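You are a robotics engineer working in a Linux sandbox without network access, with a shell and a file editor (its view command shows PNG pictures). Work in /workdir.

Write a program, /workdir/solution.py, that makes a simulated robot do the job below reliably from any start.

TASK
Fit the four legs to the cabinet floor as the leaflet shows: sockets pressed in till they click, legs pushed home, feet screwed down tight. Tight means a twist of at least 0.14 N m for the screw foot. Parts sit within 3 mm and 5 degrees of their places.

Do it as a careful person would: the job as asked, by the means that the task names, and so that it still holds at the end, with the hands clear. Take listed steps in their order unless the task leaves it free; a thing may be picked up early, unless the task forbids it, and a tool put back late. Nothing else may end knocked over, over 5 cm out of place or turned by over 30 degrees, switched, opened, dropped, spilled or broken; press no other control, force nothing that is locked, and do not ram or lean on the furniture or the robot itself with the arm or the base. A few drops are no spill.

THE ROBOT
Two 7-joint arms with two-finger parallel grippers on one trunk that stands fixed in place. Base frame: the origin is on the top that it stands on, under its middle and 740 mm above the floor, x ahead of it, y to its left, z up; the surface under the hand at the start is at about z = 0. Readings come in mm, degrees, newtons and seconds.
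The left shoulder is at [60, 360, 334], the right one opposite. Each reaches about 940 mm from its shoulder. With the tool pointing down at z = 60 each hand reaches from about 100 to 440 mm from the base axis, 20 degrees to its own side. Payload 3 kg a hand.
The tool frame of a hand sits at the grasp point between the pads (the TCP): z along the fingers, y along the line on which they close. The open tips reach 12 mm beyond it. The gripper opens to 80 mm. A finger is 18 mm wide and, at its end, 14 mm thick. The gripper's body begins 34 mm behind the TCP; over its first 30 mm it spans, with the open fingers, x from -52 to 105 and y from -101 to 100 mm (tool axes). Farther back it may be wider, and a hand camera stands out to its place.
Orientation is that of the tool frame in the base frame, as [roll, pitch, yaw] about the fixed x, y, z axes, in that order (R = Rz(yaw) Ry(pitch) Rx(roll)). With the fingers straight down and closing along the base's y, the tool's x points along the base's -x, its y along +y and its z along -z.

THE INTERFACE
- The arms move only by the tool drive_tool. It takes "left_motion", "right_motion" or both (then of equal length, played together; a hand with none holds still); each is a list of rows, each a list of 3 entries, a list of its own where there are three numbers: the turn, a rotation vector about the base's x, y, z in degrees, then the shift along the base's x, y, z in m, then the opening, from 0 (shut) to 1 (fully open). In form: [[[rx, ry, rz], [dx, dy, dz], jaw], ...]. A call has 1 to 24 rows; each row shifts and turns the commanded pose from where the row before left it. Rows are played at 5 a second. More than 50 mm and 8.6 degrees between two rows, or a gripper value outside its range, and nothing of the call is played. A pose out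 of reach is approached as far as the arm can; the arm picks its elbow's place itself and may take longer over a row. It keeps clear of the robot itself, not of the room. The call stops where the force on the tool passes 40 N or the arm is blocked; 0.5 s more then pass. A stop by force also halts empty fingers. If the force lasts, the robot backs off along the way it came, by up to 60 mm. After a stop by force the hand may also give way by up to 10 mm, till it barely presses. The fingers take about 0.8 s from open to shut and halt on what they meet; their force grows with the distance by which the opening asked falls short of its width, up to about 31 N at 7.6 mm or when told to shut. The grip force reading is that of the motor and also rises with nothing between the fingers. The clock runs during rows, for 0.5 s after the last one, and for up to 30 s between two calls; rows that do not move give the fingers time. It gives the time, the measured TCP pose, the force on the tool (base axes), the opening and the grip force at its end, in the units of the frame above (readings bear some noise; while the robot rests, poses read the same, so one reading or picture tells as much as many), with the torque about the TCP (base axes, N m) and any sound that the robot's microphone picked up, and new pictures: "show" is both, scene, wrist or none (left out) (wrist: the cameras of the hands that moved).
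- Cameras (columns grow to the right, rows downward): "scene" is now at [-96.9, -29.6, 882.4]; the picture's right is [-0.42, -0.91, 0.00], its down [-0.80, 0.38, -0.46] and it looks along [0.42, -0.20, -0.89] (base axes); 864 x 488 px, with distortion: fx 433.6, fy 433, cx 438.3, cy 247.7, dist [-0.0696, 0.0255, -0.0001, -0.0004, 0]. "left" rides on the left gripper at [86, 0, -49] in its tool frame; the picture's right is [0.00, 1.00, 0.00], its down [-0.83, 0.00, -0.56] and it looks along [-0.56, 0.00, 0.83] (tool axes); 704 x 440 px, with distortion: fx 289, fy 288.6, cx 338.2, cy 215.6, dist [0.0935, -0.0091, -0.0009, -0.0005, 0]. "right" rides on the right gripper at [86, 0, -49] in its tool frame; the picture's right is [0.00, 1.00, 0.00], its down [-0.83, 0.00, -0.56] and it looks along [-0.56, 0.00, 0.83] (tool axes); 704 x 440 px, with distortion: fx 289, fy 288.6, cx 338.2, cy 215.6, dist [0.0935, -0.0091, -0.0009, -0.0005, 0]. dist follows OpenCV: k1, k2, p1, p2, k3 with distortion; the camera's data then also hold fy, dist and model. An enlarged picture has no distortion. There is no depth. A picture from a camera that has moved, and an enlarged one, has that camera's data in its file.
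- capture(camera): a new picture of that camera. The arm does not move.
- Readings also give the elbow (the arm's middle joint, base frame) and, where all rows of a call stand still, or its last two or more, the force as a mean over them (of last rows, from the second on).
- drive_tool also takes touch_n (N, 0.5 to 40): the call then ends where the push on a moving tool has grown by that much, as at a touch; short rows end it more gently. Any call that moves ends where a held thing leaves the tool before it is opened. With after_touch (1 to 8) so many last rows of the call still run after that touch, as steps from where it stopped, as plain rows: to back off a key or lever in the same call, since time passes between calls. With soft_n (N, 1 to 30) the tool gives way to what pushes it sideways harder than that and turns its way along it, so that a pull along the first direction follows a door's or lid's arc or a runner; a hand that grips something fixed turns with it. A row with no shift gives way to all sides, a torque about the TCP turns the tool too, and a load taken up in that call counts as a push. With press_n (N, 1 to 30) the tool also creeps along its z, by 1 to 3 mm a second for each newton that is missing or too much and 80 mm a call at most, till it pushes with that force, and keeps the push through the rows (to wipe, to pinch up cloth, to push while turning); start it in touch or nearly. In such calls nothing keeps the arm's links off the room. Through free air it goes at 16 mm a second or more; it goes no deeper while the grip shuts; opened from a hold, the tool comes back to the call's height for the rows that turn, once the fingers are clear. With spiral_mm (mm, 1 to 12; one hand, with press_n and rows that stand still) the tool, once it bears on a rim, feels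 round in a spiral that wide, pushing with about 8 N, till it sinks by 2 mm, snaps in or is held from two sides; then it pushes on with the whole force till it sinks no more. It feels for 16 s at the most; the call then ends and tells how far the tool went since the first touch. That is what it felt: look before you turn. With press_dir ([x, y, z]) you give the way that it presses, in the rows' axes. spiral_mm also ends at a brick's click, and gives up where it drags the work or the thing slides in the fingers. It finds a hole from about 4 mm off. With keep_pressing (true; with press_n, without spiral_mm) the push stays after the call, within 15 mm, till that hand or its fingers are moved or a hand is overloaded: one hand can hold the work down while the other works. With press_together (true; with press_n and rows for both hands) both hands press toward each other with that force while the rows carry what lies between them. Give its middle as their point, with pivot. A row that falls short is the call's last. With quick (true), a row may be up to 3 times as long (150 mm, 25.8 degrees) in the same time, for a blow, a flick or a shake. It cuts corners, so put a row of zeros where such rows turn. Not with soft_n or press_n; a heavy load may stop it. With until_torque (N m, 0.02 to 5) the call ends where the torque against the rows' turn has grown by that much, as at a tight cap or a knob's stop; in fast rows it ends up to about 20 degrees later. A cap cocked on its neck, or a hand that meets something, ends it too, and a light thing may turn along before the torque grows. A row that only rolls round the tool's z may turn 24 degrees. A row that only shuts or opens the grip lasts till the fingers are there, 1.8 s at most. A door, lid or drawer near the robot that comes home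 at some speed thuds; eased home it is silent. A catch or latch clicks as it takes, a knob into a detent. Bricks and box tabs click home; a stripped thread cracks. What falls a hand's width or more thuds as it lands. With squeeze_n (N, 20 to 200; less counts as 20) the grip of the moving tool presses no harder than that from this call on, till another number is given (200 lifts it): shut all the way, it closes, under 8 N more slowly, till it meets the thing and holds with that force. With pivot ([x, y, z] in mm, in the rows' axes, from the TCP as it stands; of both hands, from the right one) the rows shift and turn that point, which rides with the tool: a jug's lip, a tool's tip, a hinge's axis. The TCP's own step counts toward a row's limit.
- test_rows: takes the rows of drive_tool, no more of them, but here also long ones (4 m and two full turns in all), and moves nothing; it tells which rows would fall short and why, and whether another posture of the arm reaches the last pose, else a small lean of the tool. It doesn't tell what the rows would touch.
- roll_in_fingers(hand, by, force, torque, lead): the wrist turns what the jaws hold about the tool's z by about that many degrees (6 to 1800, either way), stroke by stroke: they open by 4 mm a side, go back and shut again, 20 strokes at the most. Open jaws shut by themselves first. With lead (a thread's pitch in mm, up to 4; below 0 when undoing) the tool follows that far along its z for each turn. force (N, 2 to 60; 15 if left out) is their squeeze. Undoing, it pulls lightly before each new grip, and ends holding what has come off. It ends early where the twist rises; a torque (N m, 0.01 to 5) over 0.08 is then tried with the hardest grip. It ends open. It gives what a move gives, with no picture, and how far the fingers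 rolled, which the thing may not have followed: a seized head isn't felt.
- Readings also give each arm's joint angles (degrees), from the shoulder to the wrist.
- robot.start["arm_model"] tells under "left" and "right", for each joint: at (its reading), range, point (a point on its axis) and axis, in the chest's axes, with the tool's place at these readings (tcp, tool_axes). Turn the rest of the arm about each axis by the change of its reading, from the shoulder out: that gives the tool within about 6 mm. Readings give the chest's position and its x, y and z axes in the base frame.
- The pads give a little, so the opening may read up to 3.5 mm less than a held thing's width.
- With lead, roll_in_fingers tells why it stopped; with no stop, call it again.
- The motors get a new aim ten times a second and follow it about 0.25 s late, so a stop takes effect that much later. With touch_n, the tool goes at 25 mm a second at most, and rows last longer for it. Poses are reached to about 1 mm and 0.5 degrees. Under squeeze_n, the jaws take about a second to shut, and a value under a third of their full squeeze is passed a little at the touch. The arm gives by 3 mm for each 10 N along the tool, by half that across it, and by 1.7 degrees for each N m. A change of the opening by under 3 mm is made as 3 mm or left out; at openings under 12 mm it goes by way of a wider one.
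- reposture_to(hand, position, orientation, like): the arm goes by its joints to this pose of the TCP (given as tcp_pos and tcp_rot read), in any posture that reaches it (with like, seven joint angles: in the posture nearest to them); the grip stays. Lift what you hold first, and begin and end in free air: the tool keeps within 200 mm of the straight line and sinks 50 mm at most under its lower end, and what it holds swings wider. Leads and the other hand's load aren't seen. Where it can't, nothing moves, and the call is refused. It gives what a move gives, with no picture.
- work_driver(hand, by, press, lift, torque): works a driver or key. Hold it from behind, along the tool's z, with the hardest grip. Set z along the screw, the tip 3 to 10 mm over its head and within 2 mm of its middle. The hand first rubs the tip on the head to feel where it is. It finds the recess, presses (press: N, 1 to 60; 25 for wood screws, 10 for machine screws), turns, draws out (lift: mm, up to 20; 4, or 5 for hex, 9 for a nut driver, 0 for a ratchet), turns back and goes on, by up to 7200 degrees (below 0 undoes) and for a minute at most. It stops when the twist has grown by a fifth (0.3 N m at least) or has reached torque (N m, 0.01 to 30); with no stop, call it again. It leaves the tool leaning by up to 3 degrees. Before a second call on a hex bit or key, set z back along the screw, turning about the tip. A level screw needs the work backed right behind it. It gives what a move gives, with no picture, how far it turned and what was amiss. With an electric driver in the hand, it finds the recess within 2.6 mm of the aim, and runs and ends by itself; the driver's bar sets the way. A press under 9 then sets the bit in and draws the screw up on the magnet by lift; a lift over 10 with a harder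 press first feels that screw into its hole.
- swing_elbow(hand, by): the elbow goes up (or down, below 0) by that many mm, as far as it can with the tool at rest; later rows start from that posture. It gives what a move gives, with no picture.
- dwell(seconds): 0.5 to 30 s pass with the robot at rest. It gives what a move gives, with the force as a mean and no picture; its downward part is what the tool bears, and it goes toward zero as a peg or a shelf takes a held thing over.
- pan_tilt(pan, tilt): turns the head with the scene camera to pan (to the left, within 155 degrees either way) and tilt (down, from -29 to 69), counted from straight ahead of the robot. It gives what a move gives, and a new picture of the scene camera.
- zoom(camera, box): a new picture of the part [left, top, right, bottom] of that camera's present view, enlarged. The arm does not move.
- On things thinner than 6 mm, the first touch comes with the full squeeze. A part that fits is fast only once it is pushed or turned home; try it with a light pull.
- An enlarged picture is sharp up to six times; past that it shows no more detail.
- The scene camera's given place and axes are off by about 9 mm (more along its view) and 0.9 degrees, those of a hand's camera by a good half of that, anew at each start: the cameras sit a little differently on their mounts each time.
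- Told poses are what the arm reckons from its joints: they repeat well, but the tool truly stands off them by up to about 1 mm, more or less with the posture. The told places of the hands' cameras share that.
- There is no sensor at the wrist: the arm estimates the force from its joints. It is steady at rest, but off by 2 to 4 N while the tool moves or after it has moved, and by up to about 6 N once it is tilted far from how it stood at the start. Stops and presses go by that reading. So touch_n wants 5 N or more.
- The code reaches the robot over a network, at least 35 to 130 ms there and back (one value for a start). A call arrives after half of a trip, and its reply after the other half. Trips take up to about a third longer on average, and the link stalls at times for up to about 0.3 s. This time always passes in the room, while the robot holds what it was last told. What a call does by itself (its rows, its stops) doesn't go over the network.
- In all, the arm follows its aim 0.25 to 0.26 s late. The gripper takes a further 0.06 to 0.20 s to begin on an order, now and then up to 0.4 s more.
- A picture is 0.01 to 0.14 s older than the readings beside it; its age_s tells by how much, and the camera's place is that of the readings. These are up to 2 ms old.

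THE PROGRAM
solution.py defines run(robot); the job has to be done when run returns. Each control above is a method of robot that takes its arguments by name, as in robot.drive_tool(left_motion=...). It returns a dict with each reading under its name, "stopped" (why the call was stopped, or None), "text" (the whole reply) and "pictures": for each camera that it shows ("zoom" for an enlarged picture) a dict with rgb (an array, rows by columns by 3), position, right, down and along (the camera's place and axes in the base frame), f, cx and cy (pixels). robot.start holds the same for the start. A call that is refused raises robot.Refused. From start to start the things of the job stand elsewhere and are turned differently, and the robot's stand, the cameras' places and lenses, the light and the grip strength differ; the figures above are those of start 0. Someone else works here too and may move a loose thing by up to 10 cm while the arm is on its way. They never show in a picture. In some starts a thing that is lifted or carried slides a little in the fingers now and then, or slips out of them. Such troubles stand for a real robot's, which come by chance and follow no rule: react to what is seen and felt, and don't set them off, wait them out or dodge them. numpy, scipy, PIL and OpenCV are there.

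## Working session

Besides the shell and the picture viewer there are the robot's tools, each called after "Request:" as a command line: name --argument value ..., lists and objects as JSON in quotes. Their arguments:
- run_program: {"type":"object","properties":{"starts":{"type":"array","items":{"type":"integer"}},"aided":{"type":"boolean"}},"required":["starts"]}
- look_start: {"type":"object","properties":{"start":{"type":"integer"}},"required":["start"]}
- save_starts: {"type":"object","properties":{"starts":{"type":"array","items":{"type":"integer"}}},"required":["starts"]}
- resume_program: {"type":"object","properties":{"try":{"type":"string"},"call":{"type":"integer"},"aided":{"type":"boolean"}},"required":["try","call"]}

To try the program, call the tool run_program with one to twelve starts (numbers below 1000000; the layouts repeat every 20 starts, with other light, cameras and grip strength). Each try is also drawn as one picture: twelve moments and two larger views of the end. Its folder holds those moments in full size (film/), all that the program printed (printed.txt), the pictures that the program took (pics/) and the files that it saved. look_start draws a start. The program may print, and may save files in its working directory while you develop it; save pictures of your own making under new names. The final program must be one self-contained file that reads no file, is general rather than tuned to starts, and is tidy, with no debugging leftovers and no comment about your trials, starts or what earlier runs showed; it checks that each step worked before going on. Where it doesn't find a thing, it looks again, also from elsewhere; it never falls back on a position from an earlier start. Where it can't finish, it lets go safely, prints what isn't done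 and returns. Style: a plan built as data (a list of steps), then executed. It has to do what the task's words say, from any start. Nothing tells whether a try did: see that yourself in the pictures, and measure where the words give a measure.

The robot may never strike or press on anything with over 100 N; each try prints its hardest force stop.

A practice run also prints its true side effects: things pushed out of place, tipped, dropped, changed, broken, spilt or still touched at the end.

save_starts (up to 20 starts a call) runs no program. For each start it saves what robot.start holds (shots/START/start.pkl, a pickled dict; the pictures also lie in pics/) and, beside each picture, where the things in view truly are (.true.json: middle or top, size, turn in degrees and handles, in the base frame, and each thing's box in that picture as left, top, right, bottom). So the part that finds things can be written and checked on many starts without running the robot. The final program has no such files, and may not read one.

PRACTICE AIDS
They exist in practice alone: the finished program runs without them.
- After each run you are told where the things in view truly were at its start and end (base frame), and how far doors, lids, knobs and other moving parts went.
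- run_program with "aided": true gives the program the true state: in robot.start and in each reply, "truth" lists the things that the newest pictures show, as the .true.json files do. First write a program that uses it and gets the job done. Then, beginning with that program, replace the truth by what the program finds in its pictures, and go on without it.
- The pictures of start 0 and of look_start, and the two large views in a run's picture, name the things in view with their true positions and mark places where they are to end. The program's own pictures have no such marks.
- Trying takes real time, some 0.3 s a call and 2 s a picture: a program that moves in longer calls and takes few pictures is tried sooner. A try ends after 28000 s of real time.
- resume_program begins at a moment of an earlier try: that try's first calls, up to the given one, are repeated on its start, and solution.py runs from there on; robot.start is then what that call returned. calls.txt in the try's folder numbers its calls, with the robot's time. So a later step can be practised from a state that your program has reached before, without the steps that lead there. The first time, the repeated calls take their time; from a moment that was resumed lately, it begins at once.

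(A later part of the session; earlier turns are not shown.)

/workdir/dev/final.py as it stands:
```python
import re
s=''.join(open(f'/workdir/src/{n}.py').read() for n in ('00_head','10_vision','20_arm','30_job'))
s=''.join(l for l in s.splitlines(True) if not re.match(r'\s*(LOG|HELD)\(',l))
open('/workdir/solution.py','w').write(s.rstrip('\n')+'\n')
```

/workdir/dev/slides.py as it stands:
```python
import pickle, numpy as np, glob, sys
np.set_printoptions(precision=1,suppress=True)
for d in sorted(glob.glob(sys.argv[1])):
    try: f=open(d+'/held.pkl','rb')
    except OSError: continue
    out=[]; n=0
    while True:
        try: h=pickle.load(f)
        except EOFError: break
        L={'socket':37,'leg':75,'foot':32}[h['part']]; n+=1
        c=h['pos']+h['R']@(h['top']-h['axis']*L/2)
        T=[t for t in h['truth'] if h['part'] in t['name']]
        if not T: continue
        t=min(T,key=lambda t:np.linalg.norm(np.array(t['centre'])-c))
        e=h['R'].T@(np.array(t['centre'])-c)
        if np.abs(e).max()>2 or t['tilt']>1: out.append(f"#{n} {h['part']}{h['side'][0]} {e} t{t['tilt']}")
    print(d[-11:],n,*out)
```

Request:
run_program --starts '[52,53,54,55,56,57,58,59,60,61,62,63]' --aided true

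```text
start 52: the program ran to its end; ended at 981 s after 627 calls; force stops 0; side effects: none; picture: runs/027_start52/film.png
truly, at the start (base frame, mm): cabinet leg middle [426.0, 124.0, 62.0], turned -90.0 degrees; cabinet leg middle [426.0, 29.0, 62.0], turned -90.0 degrees; cabinet leg middle [426.0, -481.0, 62.0], turned -90.0 degrees; cabinet leg middle [426.0, -576.0, 62.0], turned -90.0 degrees; leg socket middle [216.0, 124.0, 44.0], turned -90.0 degrees; screw foot middle [321.0, 124.0, 35.0], turned -90.0 degrees; leg socket middle [216.0, 29.0, 44.0], turned -90.0 degrees; screw foot middle [321.0, 29.0, 35.0], turned -90.0 degrees; screw foot middle [321.0, -481.0, 35.0], turned -90.0 degrees; screw foot middle [321.0, -576.0, 35.0], turned -90.0 degrees; legs leaflet middle [601.0, -513.0, 133.0], turned -91.0 degrees; carton leaflet middle [626.0, -55.0, 133.0], turned 90.0 degrees; cabinet floor middle [321.0, -226.0, 22.0], turned -90.0 degrees; legs kit board middle [321.0, -226.0, 18.0], turned -90.0 degrees; label feeder middle [784.0, -405.0, 38.0], turned 90.0 degrees; contents label middle [810.0, -405.0, 75.0], turned 90.0 degrees
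truly, at the end (base frame, mm): cabinet leg middle [251.0, -97.0, 75.0], turned 0.0 degrees; cabinet leg middle [251.0, -357.0, 75.0], turned 113.0 degrees; cabinet leg middle [391.0, -97.0, 75.0], turned 71.0 degrees; cabinet leg middle [392.0, -357.0, 75.0], turned 67.0 degrees; leg socket middle [251.0, -97.0, 39.0], turned -101.0 degrees; screw foot middle [251.0, -97.0, 111.0], turned 10.0 degrees; leg socket middle [252.0, -357.0, 39.0], turned -161.0 degrees; screw foot middle [251.0, -357.0, 111.0], turned 122.0 degrees; leg socket middle [391.0, -97.0, 39.0], turned 46.0 degrees; screw foot middle [391.0, -97.0, 111.0], turned 78.0 degrees; leg socket middle [392.0, -357.0, 39.0], turned -41.0 degrees; screw foot middle [392.0, -357.0, 111.0], turned 77.0 degrees
truly, parts that move: parts carton back top flap turns from 90 (shut) to 0 (open) degrees: 0 at the start, 0 to 0 on the way, 0 at the end
All four legs are fitted and their feet are tight.

start 53: the program ran to its end; ended at 980 s after 595 calls; force stops 0; side effects: none; picture: runs/027_start53/film.png
truly, at the start (base frame, mm): cabinet leg middle [426.0, 124.0, 62.0], turned -90.0 degrees; cabinet leg middle [426.0, 29.0, 62.0], turned -90.0 degrees; cabinet leg middle [426.0, -481.0, 62.0], turned -90.0 degrees; cabinet leg middle [426.0, -576.0, 62.0], turned -90.0 degrees; leg socket middle [216.0, 124.0, 44.0], turned -90.0 degrees; screw foot middle [321.0, 124.0, 35.0], turned -90.0 degrees; leg socket middle [216.0, 29.0, 44.0], turned -90.0 degrees; screw foot middle [321.0, 29.0, 35.0], turned -90.0 degrees; screw foot middle [321.0, -481.0, 35.0], turned -90.0 degrees; screw foot middle [321.0, -576.0, 35.0], turned -90.0 degrees; carton leaflet middle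 [626.0, -55.0, 133.0], turned 90.0 degrees; legs leaflet middle [599.0, -561.0, 133.0], turned -88.0 degrees; cabinet floor middle [321.0, -226.0, 22.0], turned -90.0 degrees; parts carton back top flap middle [836.0, 30.0, 12.0], turned to 0.0 degrees (shut 90.0, open 0.0); legs kit board middle [321.0, -226.0, 18.0], turned -90.0 degrees; parts carton front top flap middle [836.0, -140.0, 2.0], turned to 0.0 degrees (shut 90.0, open 0.0)
truly, at the end (base frame, mm): cabinet leg middle [250.0, -96.0, 75.0], turned 3.0 degrees; cabinet leg middle [252.0, -357.0, 75.0], turned -60.0 degrees; cabinet leg middle [390.0, -96.0, 75.0], turned 94.0 degrees; cabinet leg middle [392.0, -356.0, 75.0], turned 66.0 degrees; leg socket middle [250.0, -97.0, 39.0], turned -102.0 degrees; screw foot middle [250.0, -96.0, 111.0], turned 11.0 degrees; leg socket middle [252.0, -357.0, 39.0], turned -161.0 degrees; screw foot middle [252.0, -357.0, 111.0], turned -51.0 degrees; leg socket middle [390.0, -96.0, 39.0], turned 47.0 degrees; screw foot middle [390.0, -96.0, 111.0], turned 102.0 degrees; leg socket middle [392.0, -356.0, 39.0], turned -35.0 degrees; screw foot middle [392.0, -356.0, 111.0], turned 75.0 degrees; legs leaflet middle [599.0, -561.0, 133.0], turned -88.0 degrees
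truly, parts that move: parts carton back top flap turns from 90 (shut) to 0 (open) degrees: 0 at the start, 0 to 0 on the way, 0 at the end; parts carton front top flap turns from 90 (shut) to 0 (open) degrees: 0 at the start, 0 to 0 on the way, 0 at the end
All four legs are fitted and their feet are tight.

start 54: the program ran to its end; ended at 991 s after 602 calls; force stops 0; side effects: none; picture: runs/027_start54/film.png
truly, at the start (base frame, mm): cabinet leg middle [426.0, 124.0, 62.0], turned -90.0 degrees; cabinet leg middle [426.0, 29.0, 62.0], turned -90.0 degrees; cabinet leg middle [426.0, -481.0, 62.0], turned -90.0 degrees; cabinet leg middle [426.0, -576.0, 62.0], turned -90.0 degrees; leg socket middle [216.0, 124.0, 44.0], turned -90.0 degrees; screw foot middle [321.0, 124.0, 35.0], turned -90.0 degrees; leg socket middle [216.0, 29.0, 44.0], turned -90.0 degrees; screw foot middle [321.0, 29.0, 35.0], turned -90.0 degrees; leg socket middle [216.0, -481.0, 44.0], turned -90.0 degrees; screw foot middle [321.0, -481.0, 35.0], turned -90.0 degrees; leg socket middle [216.0, -576.0, 44.0], turned -90.0 degrees; screw foot middle [321.0, -576.0, 35.0], turned -90.0 degrees; carton leaflet middle [626.0, -55.0, 133.0], turned 90.0 degrees; cabinet floor middle [321.0, -226.0, 22.0], turned -90.0 degrees; legs kit board middle [321.0, -226.0, 18.0], turned -90.0 degrees; legs leaflet middle [591.0, -568.0, 133.0], turned -90.0 degrees
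truly, at the end (base frame, mm): cabinet leg middle [252.0, -96.0, 75.0], turned 2.0 degrees; cabinet leg middle [253.0, -356.0, 75.0], turned 116.0 degrees; cabinet leg middle [393.0, -96.0, 75.0], turned 90.0 degrees; cabinet leg middle [393.0, -356.0, 75.0], turned 64.0 degrees; leg socket middle [253.0, -96.0, 39.0], turned -101.0 degrees; screw foot middle [252.0, -96.0, 111.0], turned 11.0 degrees; leg socket middle [253.0, -356.0, 39.0], turned -160.0 degrees; screw foot middle [253.0, -356.0, 111.0], turned 125.0 degrees; leg socket middle [393.0, -96.0, 39.0], turned 46.0 degrees; screw foot middle [393.0, -96.0, 111.0], turned 97.0 degrees; leg socket middle [393.0, -356.0, 39.0], turned -36.0 degrees; screw foot middle [393.0, -356.0, 111.0], turned 74.0 degrees; legs leaflet middle [591.0, -568.0, 133.0], turned -90.0 degrees
truly, parts that move: parts carton back top flap turns from 90 (shut) to 0 (open) degrees: 0 at the start, 0 to 0 on the way, 0 at the end
All four legs are fitted and their feet are tight.

start 55: the program ran to its end; ended at 980 s after 600 calls; force stops 0; side effects: none; picture: runs/027_start55/film.png
truly, at the start (base frame, mm): cabinet leg middle [476.0, 124.0, 62.0], turned -90.0 degrees; cabinet leg middle [476.0, 29.0, 62.0], turned -90.0 degrees; cabinet leg middle [476.0, -481.0, 62.0], turned -90.0 degrees; cabinet leg middle [476.0, -576.0, 62.0], turned -90.0 degrees; leg socket middle [266.0, 124.0, 44.0], turned -90.0 degrees; screw foot middle [371.0, 124.0, 35.0], turned -90.0 degrees; leg socket middle [266.0, 29.0, 44.0], turned -90.0 degrees; screw foot middle [371.0, 29.0, 35.0], turned -90.0 degrees; leg socket middle [266.0, -481.0, 44.0], turned -90.0 degrees; screw foot middle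 [371.0, -481.0, 35.0], turned -90.0 degrees; leg socket middle [266.0, -576.0, 44.0], turned -90.0 degrees; screw foot middle [371.0, -576.0, 35.0], turned -90.0 degrees; carton leaflet middle [676.0, -55.0, 133.0], turned 90.0 degrees; legs leaflet middle [657.0, -551.0, 133.0], turned -90.0 degrees; cabinet floor middle [371.0, -226.0, 22.0], turned -90.0 degrees; legs kit board middle [371.0, -226.0, 18.0], turned -90.0 degrees
truly, at the end (base frame, mm): cabinet leg middle [304.0, -96.0, 75.0], turned 2.0 degrees; cabinet leg middle [303.0, -356.0, 75.0], turned -6.0 degrees; cabinet leg middle [445.0, -97.0, 75.0], turned 88.0 degrees; cabinet leg middle [443.0, -356.0, 75.0], turned 61.0 degrees; leg socket middle [303.0, -96.0, 39.0], turned -106.0 degrees; screw foot middle [304.0, -96.0, 111.0], turned 9.0 degrees; leg socket middle [303.0, -356.0, 39.0], turned -104.0 degrees; screw foot middle [303.0, -356.0, 111.0], turned 0.0 degrees; leg socket middle [444.0, -97.0, 39.0], turned 34.0 degrees; screw foot middle [445.0, -97.0, 112.0], turned 93.0 degrees; leg socket middle [443.0, -356.0, 39.0], turned -43.0 degrees; screw foot middle [443.0, -356.0, 111.0], turned 68.0 degrees
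truly, parts that move: parts carton back top flap turns from 90 (shut) to 0 (open) degrees: 0 at the start, 0 to 0 on the way, 0 at the end
All four legs are fitted and their feet are tight.

start 56: the program ran to its end; ended at 953 s after 604 calls; force stops 0; side effects: none; picture: runs/027_start56/film.png
truly, at the start (base frame, mm): cabinet leg middle [426.0, 124.0, 62.0], turned -90.0 degrees; cabinet leg middle [426.0, 29.0, 62.0], turned -90.0 degrees; cabinet leg middle [426.0, -481.0, 62.0], turned -90.0 degrees; cabinet leg middle [426.0, -576.0, 62.0], turned -90.0 degrees; leg socket middle [216.0, 124.0, 44.0], turned -90.0 degrees; screw foot middle [321.0, 124.0, 35.0], turned -90.0 degrees; leg socket middle [216.0, 29.0, 44.0], turned -90.0 degrees; screw foot middle [321.0, 29.0, 35.0], turned -90.0 degrees; screw foot middle [321.0, -481.0, 35.0], turned -90.0 degrees; screw foot middle [321.0, -576.0, 35.0], turned -90.0 degrees; carton leaflet middle [626.0, -55.0, 133.0], turned 90.0 degrees; legs leaflet middle [601.0, -562.0, 133.0], turned -87.0 degrees; cabinet floor middle [321.0, -226.0, 22.0], turned -90.0 degrees; legs kit board middle [321.0, -226.0, 18.0], turned -90.0 degrees
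truly, at the end (base frame, mm): cabinet leg middle [252.0, -97.0, 75.0], turned -2.0 degrees; cabinet leg middle [252.0, -357.0, 75.0], turned 113.0 degrees; cabinet leg middle [393.0, -97.0, 75.0], turned 90.0 degrees; cabinet leg middle [392.0, -357.0, 75.0], turned 66.0 degrees; leg socket middle [252.0, -97.0, 39.0], turned -101.0 degrees; screw foot middle [252.0, -97.0, 111.0], turned 9.0 degrees; leg socket middle [252.0, -357.0, 39.0], turned -160.0 degrees; screw foot middle [252.0, -357.0, 111.0], turned 122.0 degrees; leg socket middle [392.0, -97.0, 39.0], turned 46.0 degrees; screw foot middle [393.0, -97.0, 111.0], turned 95.0 degrees; leg socket middle [392.0, -357.0, 39.0], turned -36.0 degrees; screw foot middle [392.0, -357.0, 111.0], turned 76.0 degrees; legs leaflet middle [601.0, -562.0, 133.0], turned -87.0 degrees
truly, parts that move: parts carton back top flap turns from 90 (shut) to 0 (open) degrees: 0 at the start, 0 to 0 on the way, 0 at the end
All four legs are fitted and their feet are tight.

start 57: the program ran to its end; ended at 953 s after 605 calls; force stops 0; side effects: none; picture: runs/027_start57/film.png
truly, at the start (base frame, mm): cabinet leg middle [426.0, 124.0, 62.0], turned -90.0 degrees; cabinet leg middle [426.0, 29.0, 62.0], turned -90.0 degrees; cabinet leg middle [426.0, -481.0, 62.0], turned -90.0 degrees; cabinet leg middle [426.0, -576.0, 62.0], turned -90.0 degrees; leg socket middle [216.0, 124.0, 44.0], turned -90.0 degrees; screw foot middle [321.0, 124.0, 35.0], turned -90.0 degrees; leg socket middle [216.0, 29.0, 44.0], turned -90.0 degrees; screw foot middle [321.0, 29.0, 35.0], turned -90.0 degrees; screw foot middle [321.0, -481.0, 35.0], turned -90.0 degrees; screw foot middle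 [321.0, -576.0, 35.0], turned -90.0 degrees; carton leaflet middle [626.0, -55.0, 133.0], turned 90.0 degrees; legs leaflet middle [585.0, -570.0, 133.0], turned -90.0 degrees; cabinet floor middle [321.0, -226.0, 22.0], turned -90.0 degrees; legs kit board middle [321.0, -226.0, 18.0], turned -90.0 degrees; parts carton back top flap middle [836.0, 30.0, 12.0], turned to 0.0 degrees (shut 90.0, open 0.0)
truly, at the end (base frame, mm): cabinet leg middle [252.0, -97.0, 75.0], turned 0.0 degrees; cabinet leg middle [252.0, -357.0, 75.0], turned -63.0 degrees; cabinet leg middle [392.0, -97.0, 75.0], turned 91.0 degrees; cabinet leg middle [392.0, -357.0, 75.0], turned 65.0 degrees; leg socket middle [252.0, -97.0, 39.0], turned -101.0 degrees; screw foot middle [252.0, -97.0, 111.0], turned 8.0 degrees; leg socket middle [252.0, -357.0, 39.0], turned -160.0 degrees; screw foot middle [252.0, -357.0, 111.0], turned -54.0 degrees; leg socket middle [392.0, -97.0, 39.0], turned 46.0 degrees; screw foot middle [392.0, -97.0, 111.0], turned 98.0 degrees; leg socket middle [392.0, -357.0, 39.0], turned -36.0 degrees; screw foot middle [392.0, -357.0, 111.0], turned 75.0 degrees; legs leaflet middle [585.0, -570.0, 133.0], turned -90.0 degrees
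truly, parts that move: parts carton back top flap turns from 90 (shut) to 0 (open) degrees: 0 at the start, 0 to 0 on the way, 0 at the end
All four legs are fitted and their feet are tight.

start 58: the program ran to its end; ended at 965 s after 599 calls; force stops 0; side effects: none; picture: runs/027_start58/film.png
truly, at the start (base frame, mm): cabinet leg middle [426.0, 124.0, 62.0], turned -90.0 degrees; cabinet leg middle [426.0, 29.0, 62.0], turned -90.0 degrees; cabinet leg middle [426.0, -481.0, 62.0], turned -90.0 degrees; cabinet leg middle [426.0, -576.0, 62.0], turned -90.0 degrees; leg socket middle [216.0, 124.0, 44.0], turned -90.0 degrees; screw foot middle [321.0, 124.0, 35.0], turned -90.0 degrees; leg socket middle [216.0, 29.0, 44.0], turned -90.0 degrees; screw foot middle [321.0, 29.0, 35.0], turned -90.0 degrees; leg socket middle [216.0, -481.0, 44.0], turned -90.0 degrees; screw foot middle [321.0, -481.0, 35.0], turned -90.0 degrees; leg socket middle [216.0, -576.0, 44.0], turned -90.0 degrees; screw foot middle [321.0, -576.0, 35.0], turned -90.0 degrees; carton leaflet middle [626.0, -55.0, 133.0], turned 90.0 degrees; cabinet floor middle [321.0, -226.0, 22.0], turned -90.0 degrees; legs kit board middle [321.0, -226.0, 18.0], turned -90.0 degrees; legs leaflet middle [585.0, -570.0, 133.0], turned -90.0 degrees
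truly, at the end (base frame, mm): cabinet leg middle [252.0, -97.0, 75.0], turned 0.0 degrees; cabinet leg middle [252.0, -357.0, 75.0], turned 121.0 degrees; cabinet leg middle [392.0, -97.0, 75.0], turned 92.0 degrees; cabinet leg middle [392.0, -357.0, 75.0], turned 68.0 degrees; leg socket middle [252.0, -97.0, 39.0], turned -102.0 degrees; screw foot middle [252.0, -97.0, 111.0], turned 10.0 degrees; leg socket middle [252.0, -357.0, 39.0], turned -161.0 degrees; screw foot middle [252.0, -357.0, 111.0], turned 130.0 degrees; leg socket middle [392.0, -97.0, 39.0], turned 45.0 degrees; screw foot middle [392.0, -97.0, 111.0], turned 100.0 degrees; leg socket middle [392.0, -357.0, 39.0], turned -36.0 degrees; screw foot middle [392.0, -357.0, 111.0], turned 76.0 degrees; legs leaflet middle [585.0, -570.0, 133.0], turned -90.0 degrees
truly, parts that move: parts carton back top flap turns from 90 (shut) to 0 (open) degrees: 0 at the start, 0 to 0 on the way, 0 at the end
All four legs are fitted and their feet are tight.

start 59: the program ran to its end; ended at 961 s after 599 calls; force stops 0; side effects: none; picture: runs/027_start59/film.png
truly, at the start (base frame, mm): cabinet leg middle [426.0, 124.0, 62.0], turned -90.0 degrees; cabinet leg middle [426.0, 29.0, 62.0], turned -90.0 degrees; cabinet leg middle [426.0, -481.0, 62.0], turned -90.0 degrees; cabinet leg middle [426.0, -576.0, 62.0], turned -90.0 degrees; leg socket middle [216.0, 124.0, 44.0], turned -90.0 degrees; screw foot middle [321.0, 124.0, 35.0], turned -90.0 degrees; leg socket middle [216.0, 29.0, 44.0], turned -90.0 degrees; screw foot middle [321.0, 29.0, 35.0], turned -90.0 degrees; screw foot middle [321.0, -481.0, 35.0], turned -90.0 degrees; screw foot middle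 [321.0, -576.0, 35.0], turned -90.0 degrees; carton leaflet middle [626.0, -55.0, 133.0], turned 90.0 degrees; legs leaflet middle [585.0, -570.0, 133.0], turned -90.0 degrees; parts carton back top flap middle [836.0, 30.0, 12.0], turned to 0.0 degrees (shut 90.0, open 0.0); parts carton front top flap middle [836.0, -140.0, 2.0], turned to 0.0 degrees (shut 90.0, open 0.0); parts carton left top flap middle [840.0, -175.0, 9.0], turned to 0.0 degrees (shut 90.0, open 0.0); cabinet floor middle [321.0, -226.0, 22.0], turned -90.0 degrees
truly, at the end (base frame, mm): cabinet leg middle [251.0, -97.0, 75.0], turned -1.0 degrees; cabinet leg middle [252.0, -357.0, 75.0], turned 120.0 degrees; cabinet leg middle [392.0, -97.0, 75.0], turned 91.0 degrees; cabinet leg middle [392.0, -357.0, 75.0], turned 68.0 degrees; leg socket middle [252.0, -97.0, 39.0], turned -101.0 degrees; screw foot middle [251.0, -97.0, 111.0], turned 9.0 degrees; leg socket middle [252.0, -357.0, 39.0], turned -161.0 degrees; screw foot middle [252.0, -357.0, 111.0], turned 128.0 degrees; leg socket middle [392.0, -97.0, 39.0], turned 46.0 degrees; screw foot middle [392.0, -97.0, 111.0], turned 98.0 degrees; leg socket middle [392.0, -357.0, 39.0], turned -36.0 degrees; screw foot middle [392.0, -357.0, 111.0], turned 76.0 degrees; legs leaflet middle [585.0, -570.0, 133.0], turned -90.0 degrees
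truly, parts that move: parts carton back top flap turns from 90 (shut) to 0 (open) degrees: 0 at the start, 0 to 0 on the way, 0 at the end; parts carton front top flap turns from 90 (shut) to 0 (open) degrees: 0 at the start, 0 to 0 on the way, 0 at the end; parts carton left top flap turns from 90 (shut) to 0 (open) degrees: 0 at the start, 0 to 0 on the way, 0 at the end
All four legs are fitted and their feet are tight.

start 60: the program ran to its end; ended at 987 s after 617 calls; force stops 0; side effects: none; picture: runs/027_start60/film.png
truly, at the start (base frame, mm): cabinet leg middle [426.0, 124.0, 62.0], turned -90.0 degrees; cabinet leg middle [426.0, 29.0, 62.0], turned -90.0 degrees; cabinet leg middle [426.0, -481.0, 62.0], turned -90.0 degrees; cabinet leg middle [426.0, -576.0, 62.0], turned -90.0 degrees; leg socket middle [216.0, 124.0, 44.0], turned -90.0 degrees; screw foot middle [321.0, 124.0, 35.0], turned -90.0 degrees; leg socket middle [216.0, 29.0, 44.0], turned -90.0 degrees; screw foot middle [321.0, 29.0, 35.0], turned -90.0 degrees; screw foot middle [321.0, -481.0, 35.0], turned -90.0 degrees; leg socket middle [216.0, -576.0, 44.0], turned -90.0 degrees; screw foot middle [321.0, -576.0, 35.0], turned -90.0 degrees; carton leaflet middle [626.0, -55.0, 133.0], turned 90.0 degrees; legs leaflet middle [589.0, -570.0, 133.0], turned -90.0 degrees; parts carton front top flap middle [836.0, -140.0, 2.0], turned to 0.0 degrees (shut 90.0, open 0.0); parts carton left top flap middle [840.0, -175.0, 9.0], turned to 0.0 degrees (shut 90.0, open 0.0); cabinet floor middle [321.0, -226.0, 22.0], turned -90.0 degrees
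truly, at the end (base frame, mm): cabinet leg middle [251.0, -96.0, 75.0], turned 0.0 degrees; cabinet leg middle [252.0, -357.0, 75.0], turned -65.0 degrees; cabinet leg middle [391.0, -96.0, 75.0], turned 82.0 degrees; cabinet leg middle [393.0, -355.0, 75.0], turned 67.0 degrees; leg socket middle [251.0, -97.0, 39.0], turned -102.0 degrees; screw foot middle [251.0, -96.0, 111.0], turned 8.0 degrees; leg socket middle [253.0, -357.0, 39.0], turned -160.0 degrees; screw foot middle [252.0, -357.0, 111.0], turned -59.0 degrees; leg socket middle [391.0, -96.0, 39.0], turned 46.0 degrees; screw foot middle [391.0, -96.0, 111.0], turned 90.0 degrees; leg socket middle [393.0, -356.0, 39.0], turned -36.0 degrees; screw foot middle [393.0, -355.0, 111.0], turned 74.0 degrees; legs leaflet middle [589.0, -570.0, 133.0], turned -90.0 degrees
truly, parts that move: parts carton front top flap turns from 90 (shut) to 0 (open) degrees: 0 at the start, 0 to 0 on the way, 0 at the end; parts carton left top flap turns from 90 (shut) to 0 (open) degrees: 0 at the start, 0 to 0 on the way, 0 at the end; parts carton back top flap turns from 90 (shut) to 0 (open) degrees: 0 at the start, 0 to 0 on the way, 0 at the end
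All four legs are fitted and their feet are tight.

start 61: the program ran to its end; ended at 968 s after 602 calls; force stops 0; side effects: none; picture: runs/027_start61/film.png
truly, at the start (base frame, mm): cabinet leg middle [476.0, 124.0, 62.0], turned -90.0 degrees; cabinet leg middle [476.0, 29.0, 62.0], turned -90.0 degrees; cabinet leg middle [476.0, -481.0, 62.0], turned -90.0 degrees; cabinet leg middle [476.0, -576.0, 62.0], turned -90.0 degrees; leg socket middle [266.0, 124.0, 44.0], turned -90.0 degrees; screw foot middle [371.0, 124.0, 35.0], turned -90.0 degrees; leg socket middle [266.0, 29.0, 44.0], turned -90.0 degrees; screw foot middle [371.0, 29.0, 35.0], turned -90.0 degrees; leg socket middle [266.0, -481.0, 44.0], turned -90.0 degrees; screw foot middle [371.0, -481.0, 35.0], turned -90.0 degrees; leg socket middle [266.0, -576.0, 44.0], turned -90.0 degrees; screw foot middle [371.0, -576.0, 35.0], turned -90.0 degrees; carton leaflet middle [676.0, -55.0, 133.0], turned 90.0 degrees; legs leaflet middle [649.0, -567.0, 133.0], turned -88.0 degrees; cabinet floor middle [371.0, -226.0, 22.0], turned -90.0 degrees; legs kit board middle [371.0, -226.0, 18.0], turned -90.0 degrees
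truly, at the end (base frame, mm): cabinet leg middle [304.0, -96.0, 75.0], turned -8.0 degrees; cabinet leg middle [304.0, -355.0, 75.0], turned -7.0 degrees; cabinet leg middle [444.0, -95.0, 75.0], turned 87.0 degrees; cabinet leg middle [444.0, -355.0, 75.0], turned 65.0 degrees; leg socket middle [303.0, -95.0, 39.0], turned -107.0 degrees; screw foot middle [304.0, -96.0, 111.0], turned 3.0 degrees; leg socket middle [304.0, -355.0, 39.0], turned -104.0 degrees; screw foot middle [304.0, -355.0, 111.0], turned -2.0 degrees; leg socket middle [443.0, -95.0, 39.0], turned 35.0 degrees; screw foot middle [444.0, -95.0, 111.0], turned 93.0 degrees; leg socket middle [444.0, -355.0, 39.0], turned -44.0 degrees; screw foot middle [444.0, -355.0, 111.0], turned 73.0 degrees
truly, parts that move: parts carton back top flap turns from 90 (shut) to 0 (open) degrees: 0 at the start, 0 to 0 on the way, 0 at the end
All four legs are fitted and their feet are tight.

start 62: the program ran to its end; ended at 1021 s after 624 calls; force stops 0; side effects: none; picture: runs/027_start62/film.png
truly, at the start (base frame, mm): cabinet leg middle [426.0, 124.0, 62.0], turned -90.0 degrees; cabinet leg middle [426.0, 29.0, 62.0], turned -90.0 degrees; cabinet leg middle [426.0, -481.0, 62.0], turned -90.0 degrees; cabinet leg middle [426.0, -576.0, 62.0], turned -90.0 degrees; leg socket middle [216.0, 124.0, 44.0], turned -90.0 degrees; screw foot middle [321.0, 124.0, 35.0], turned -90.0 degrees; leg socket middle [216.0, 29.0, 44.0], turned -90.0 degrees; screw foot middle [321.0, 29.0, 35.0], turned -90.0 degrees; screw foot middle [321.0, -481.0, 35.0], turned -90.0 degrees; leg socket middle [216.0, -576.0, 44.0], turned -90.0 degrees; screw foot middle [321.0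, -576.0, 35.0], turned -90.0 degrees; carton leaflet middle [626.0, -55.0, 133.0], turned 90.0 degrees; legs leaflet middle [597.0, -532.0, 133.0], turned -91.0 degrees; parts carton back top flap middle [836.0, 30.0, 12.0], turned to 0.0 degrees (shut 90.0, open 0.0); cabinet floor middle [321.0, -226.0, 22.0], turned -90.0 degrees; legs kit board middle [321.0, -226.0, 18.0], turned -90.0 degrees
truly, at the end (base frame, mm): cabinet leg middle [250.0, -97.0, 75.0], turned -2.0 degrees; cabinet leg middle [251.0, -357.0, 75.0], turned 118.0 degrees; cabinet leg middle [390.0, -96.0, 75.0], turned 61.0 degrees; cabinet leg middle [392.0, -356.0, 75.0], turned 66.0 degrees; leg socket middle [250.0, -97.0, 39.0], turned -102.0 degrees; screw foot middle [250.0, -97.0, 111.0], turned 7.0 degrees; leg socket middle [251.0, -357.0, 39.0], turned -161.0 degrees; screw foot middle [251.0, -357.0, 111.0], turned 126.0 degrees; leg socket middle [390.0, -96.0, 39.0], turned 47.0 degrees; screw foot middle [390.0, -96.0, 111.0], turned 68.0 degrees; leg socket middle [391.0, -356.0, 39.0], turned -36.0 degrees; screw foot middle [392.0, -356.0, 111.0], turned 74.0 degrees; legs leaflet middle [597.0, -532.0, 133.0], turned -91.0 degrees
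truly, parts that move: parts carton back top flap turns from 90 (shut) to 0 (open) degrees: 0 at the start, 0 to 0 on the way, 0 at the end
All four legs are fitted and their feet are tight.

start 63: the program ran to its end; ended at 1042 s after 656 calls; force stops 0; side effects: none; picture: runs/027_start63/film.png
truly, at the start (base frame, mm): cabinet leg middle [426.0, 124.0, 62.0], turned -90.0 degrees; cabinet leg middle [426.0, 29.0, 62.0], turned -90.0 degrees; cabinet leg middle [426.0, -481.0, 62.0], turned -90.0 degrees; cabinet leg middle [426.0, -576.0, 62.0], turned -90.0 degrees; leg socket middle [216.0, 124.0, 44.0], turned -90.0 degrees; screw foot middle [321.0, 124.0, 35.0], turned -90.0 degrees; leg socket middle [216.0, 29.0, 44.0], turned -90.0 degrees; screw foot middle [321.0, 29.0, 35.0], turned -90.0 degrees; screw foot middle [321.0, -481.0, 35.0], turned -90.0 degrees; leg socket middle [216.0, -576.0, 44.0], turned -90.0 degrees; screw foot middle [321.0, -576.0, 35.0], turned -90.0 degrees; carton leaflet middle [626.0, -55.0, 133.0], turned 90.0 degrees; legs leaflet middle [604.0, -526.0, 133.0], turned -90.0 degrees; cabinet floor middle [321.0, -226.0, 22.0], turned -90.0 degrees; legs kit board middle [321.0, -226.0, 18.0], turned -90.0 degrees
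truly, at the end (base frame, mm): cabinet leg middle [252.0, -96.0, 75.0], turned -2.0 degrees; cabinet leg middle [252.0, -356.0, 75.0], turned 68.0 degrees; cabinet leg middle [392.0, -96.0, 75.0], turned 84.0 degrees; cabinet leg middle [393.0, -356.0, 75.0], turned 67.0 degrees; leg socket middle [252.0, -97.0, 39.0], turned -102.0 degrees; screw foot middle [252.0, -96.0, 111.0], turned 7.0 degrees; leg socket middle [253.0, -357.0, 39.0], turned -160.0 degrees; screw foot middle [252.0, -356.0, 111.0], turned 76.0 degrees; leg socket middle [392.0, -96.0, 39.0], turned 46.0 degrees; screw foot middle [392.0, -96.0, 111.0], turned 91.0 degrees; leg socket middle [393.0, -356.0, 39.0], turned -37.0 degrees; screw foot middle [393.0, -356.0, 111.0], turned 76.0 degrees; legs leaflet middle [604.0, -526.0, 133.0], turned -90.0 degrees
truly, parts that move: parts carton back top flap turns from 90 (shut) to 0 (open) degrees: 0 at the start, 0 to 0 on the way, 0 at the end
All four legs are fitted and their feet are tight.
```

```bash
cd /workdir && python3 dev/final.py; cat dev/tight.py; python3 dev/tight.py 'runs/027*' 2>&1 | head -60
```

```text
import sys,re,glob,pickle,numpy as np
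def load(f):
    out=[]
    with open(f,'rb') as h:
        while True:
            try: out.append(pickle.load(h))
            except EOFError: return out
for d in sorted(glob.glob(sys.argv[1])):
    caps=load(d+'/caps.pkl'); n=0; ev={}; step=None; holes=None
    for l in open(d+'/log.txt'):
        m=re.match(r'(\d+) ',l)
        if m: n=int(m[1])
        if l.startswith('# mount'): holes=eval(l[l.index('{'):],{'array':np.array})
        if 'STEP' in l: step=l
        c=re.search(r'(near|far) (left|right)',step or '')
        if l.startswith('# HELD foot'): ev.setdefault(c[0],{})['in']=n
        if l.startswith('# released'): ev[c[0]]['done']=n; ev[c[0]]['rel']=l.split()[2:]
        if l.startswith('# height foot'): ev[c[0]].setdefault('run',n)
    def rel(cap,h):
        T=cap['truth'] or []
        g=lambda name:[t for t in T if t['name']==name and np.hypot(*(np.array(t['centre'])-h)[:2])<12]
        f,l=g('screw foot'),g('cabinet leg')
        return (f[0]['yaw']-l[0]['yaw']) if f and l else None
    for c,e in ev.items():
        if 'done' not in e: continue
        a=[rel(k,holes[c]) for k in caps if k['n']==e['in']][0]
        r=[rel(k,holes[c]) for k in caps if k['n']==e['run']][0]
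        b=[x for x in (rel(k,holes[c]) for k in caps if k['n']>e['done']) if x is not None]
        w=lambda x:(x-a+180)%360-180
        print(d[5:],c,'after run',r is not None and w(r),'end',[w(x) for x in b[:1]],e['rel'])
027_start52 far left after run 0.0 end [1.0] ['0.43', '0.35']
027_start52 far right after run 0.0 end [0.0] ['0.43', '0.51']
027_start52 near left after run 0.0 end [0.0] ['0.43', '0.47']
027_start52 near right after run 0.0 end [0.0] ['0.54', '0.41']
027_start53 far left after run 0.0 end [1.0] ['0.6', '0.55']
027_start53 far right after run 0.0 end [0.0] ['0.5', '0.39']
027_start53 near left after run 0.0 end [0.0] ['0.52', '0.43']
027_start53 near right after run 0.0 end [-1.0] ['0.56', '0.47']
027_start54 far left after run 0.0 end [1.0] ['0.63', '0.6']
027_start54 far right after run 1.0 end [1.0] ['0.71', '0.65']
027_start54 near left after run -1.0 end [-1.0] ['0.59', '0.64']
027_start54 near right after run 1.0 end [1.0] ['0.49', '0.53']
027_start55 far left after run 0.0 end [0.0] ['0.54', '0.42']
027_start55 far right after run -1.0 end [-1.0] ['0.57', '0.56']
027_start55 near left after run 1.0 end [0.0] ['0.52', '0.48']
027_start55 near right after run -1.0 end [0.0] ['0.42', '0.41']
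027_start56 far left after run -1.0 end [0.0] ['0.52', '0.49']
027_start56 far right after run 0.0 end [0.0] ['0.52', '0.52']
027_start56 near left after run 1.0 end [0.0] ['0.53', '0.59']
027_start56 near right after run 0.0 end [0.0] ['0.55', '0.65']
027_start57 far left after run 0.0 end [1.0] ['0.45', '0.33']
027_start57 far right after run 0.0 end [0.0] ['0.68', '0.59']
027_start57 near left after run 1.0 end [0.0] ['0.42', '0.38']
027_start57 near right after run -1.0 end [0.0] ['0.42', '0.48']
027_start58 far left after run 1.0 end [1.0] ['0.58', '0.51']
027_start58 far right after run 0.0 end [0.0] ['0.56', '0.69']
027_start58 near left after run 1.0 end [0.0] ['0.64', '0.54']
027_start58 near right after run -1.0 end [-1.0] ['0.47', '0.42']
027_start59 far left after run -1.0 end [0.0] ['0.68', '0.73']
027_start59 far right after run 0.0 end [1.0] ['0.74', '0.73']
027_start59 near left after run 0.0 end [0.0] ['0.71', '0.65']
027_start59 near right after run 1.0 end [1.0] ['0.56', '0.68']
027_start60 far left after run 0.0 end [0.0] ['0.49', '0.57']
027_start60 far right after run 0.0 end [-1.0] ['0.52', '0.48']
027_start60 near left after run 0.0 end [0.0] ['0.44', '0.58']
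027_start60 near right after run 1.0 end [0.0] ['0.45', '0.53']
027_start61 far left after run 1.0 end [1.0] ['0.48', '0.47']
027_start61 far right after run 1.0 end [1.0] ['0.51', '0.45']
027_start61 near left after run 0.0 end [0.0] ['0.47', '0.47']
027_start61 near right after run -1.0 end [-1.0] ['0.55', '0.5']
027_start62 far left after run -1.0 end [0.0] ['0.54', '0.58']
027_start62 far right after run -1.0 end [-1.0] ['0.43', '0.53']
027_start62 near left after run 0.0 end [-1.0] ['0.45', '0.42']
027_start62 near right after run -1.0 end [-1.0] ['0.43', '0.42']
027_start63 far left after run 0.0 end [0.0] ['0.46', '0.52']
027_start63 far right after run 0.0 end [0.0] ['0.43', '0.41']
027_start63 near left after run 0.0 end [0.0] ['0.53', '0.49']
027_start63 near right after run -1.0 end [-1.0] ['0.27', '0.45']
```

```bash
cd /workdir && for k in spiral nudge FAILED; do echo $k $(cat runs/027*/log.txt | grep -c "^# $k"); done; grep "^# \(spiral\|nudge\)" runs/027*/log.txt | cut -c1-100; echo; cat runs/027*/log.txt | grep "^# height" | awk '{gsub(/[\[\]]/," "); print $3, $(NF-1), $NF}' | python3 -c "
import sys,collections,numpy as np
D=collections.defaultdict(list)
for l in sys.stdin:
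    a,b,c=l.split(); D[a].append((float(b),float(c)))
for k,v in D.items():
    v=np.array(v); print(k,len(v),'h',np.percentile(v[:,0],[0,5,25,50,75,95,100]).round(1),'share',np.percentile(v[:,1],[0,5,50]).round(2))
"; cat runs/027*/log.txt | grep "^# sight" | awk '{print $3,$NF}' | sort -k2 -n | head -8; python3 dev/slides.py 'runs/027*'
```

```text
spiral 1
nudge 9
FAILED 0
runs/027_start52/log.txt:# nudge 5.0 [ 0.7 -0.5 -5. ]
runs/027_start54/log.txt:# nudge 20.1 [ -0.5  -0.9 -20.1]
runs/027_start57/log.txt:# nudge 19.7 [ -0.7   0.1 -19.7]
runs/027_start59/log.txt:# nudge 18.7 [ -0.5  -0.4 -18.7]
runs/027_start60/log.txt:# nudge 17.2 [ -0.3   0.1 -17.2]
runs/027_start60/log.txt:# spiral 20.3 [  4.1   1.5 -20.3]
runs/027_start62/log.txt:# nudge 20.2 [  0.4  -0.2 -20.2]
runs/027_start63/log.txt:# nudge 5.0 [ 0.2 -0.3 -5. ]
runs/027_start63/log.txt:# nudge 19.8 [  0.1  -0.4 -19.8]
runs/027_start63/log.txt:# nudge 19.6 [  0.1  -0.1 -19.6]

socket 48 h [-0.9 -0.5 -0.1  0.2  0.6  1.2  1.2] share [0.92 0.96 1.  ]
leg 48 h [0.  0.3 1.  1.3 1.8 2.4 2.6] share [0.86 0.88 0.94]
foot 192 h [-0.1  0.3  0.9  7.2 12.7 13.4 14.2] share [0.75 0.8  0.88]
socket 0.5
socket 0.52
socket 0.52
socket 0.54
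socket 0.56
socket 0.58
foot 0.68
foot 0.68
027_start52 12 #11 footl [-1.5  0.9  3.2] t0
027_start53 12
027_start54 12
027_start55 12 #11 footl [0.8 0.9 3.1] t0 #12 footl [0.2 0.8 7.4] t0
027_start56 12 #9 footr [0.1 0.3 5.5] t0 #11 footl [-0.1  0.2  2.4] t0
027_start57 12
027_start58 12
027_start59 12
027_start60 12
027_start61 12
027_start62 12
027_start63 12
```

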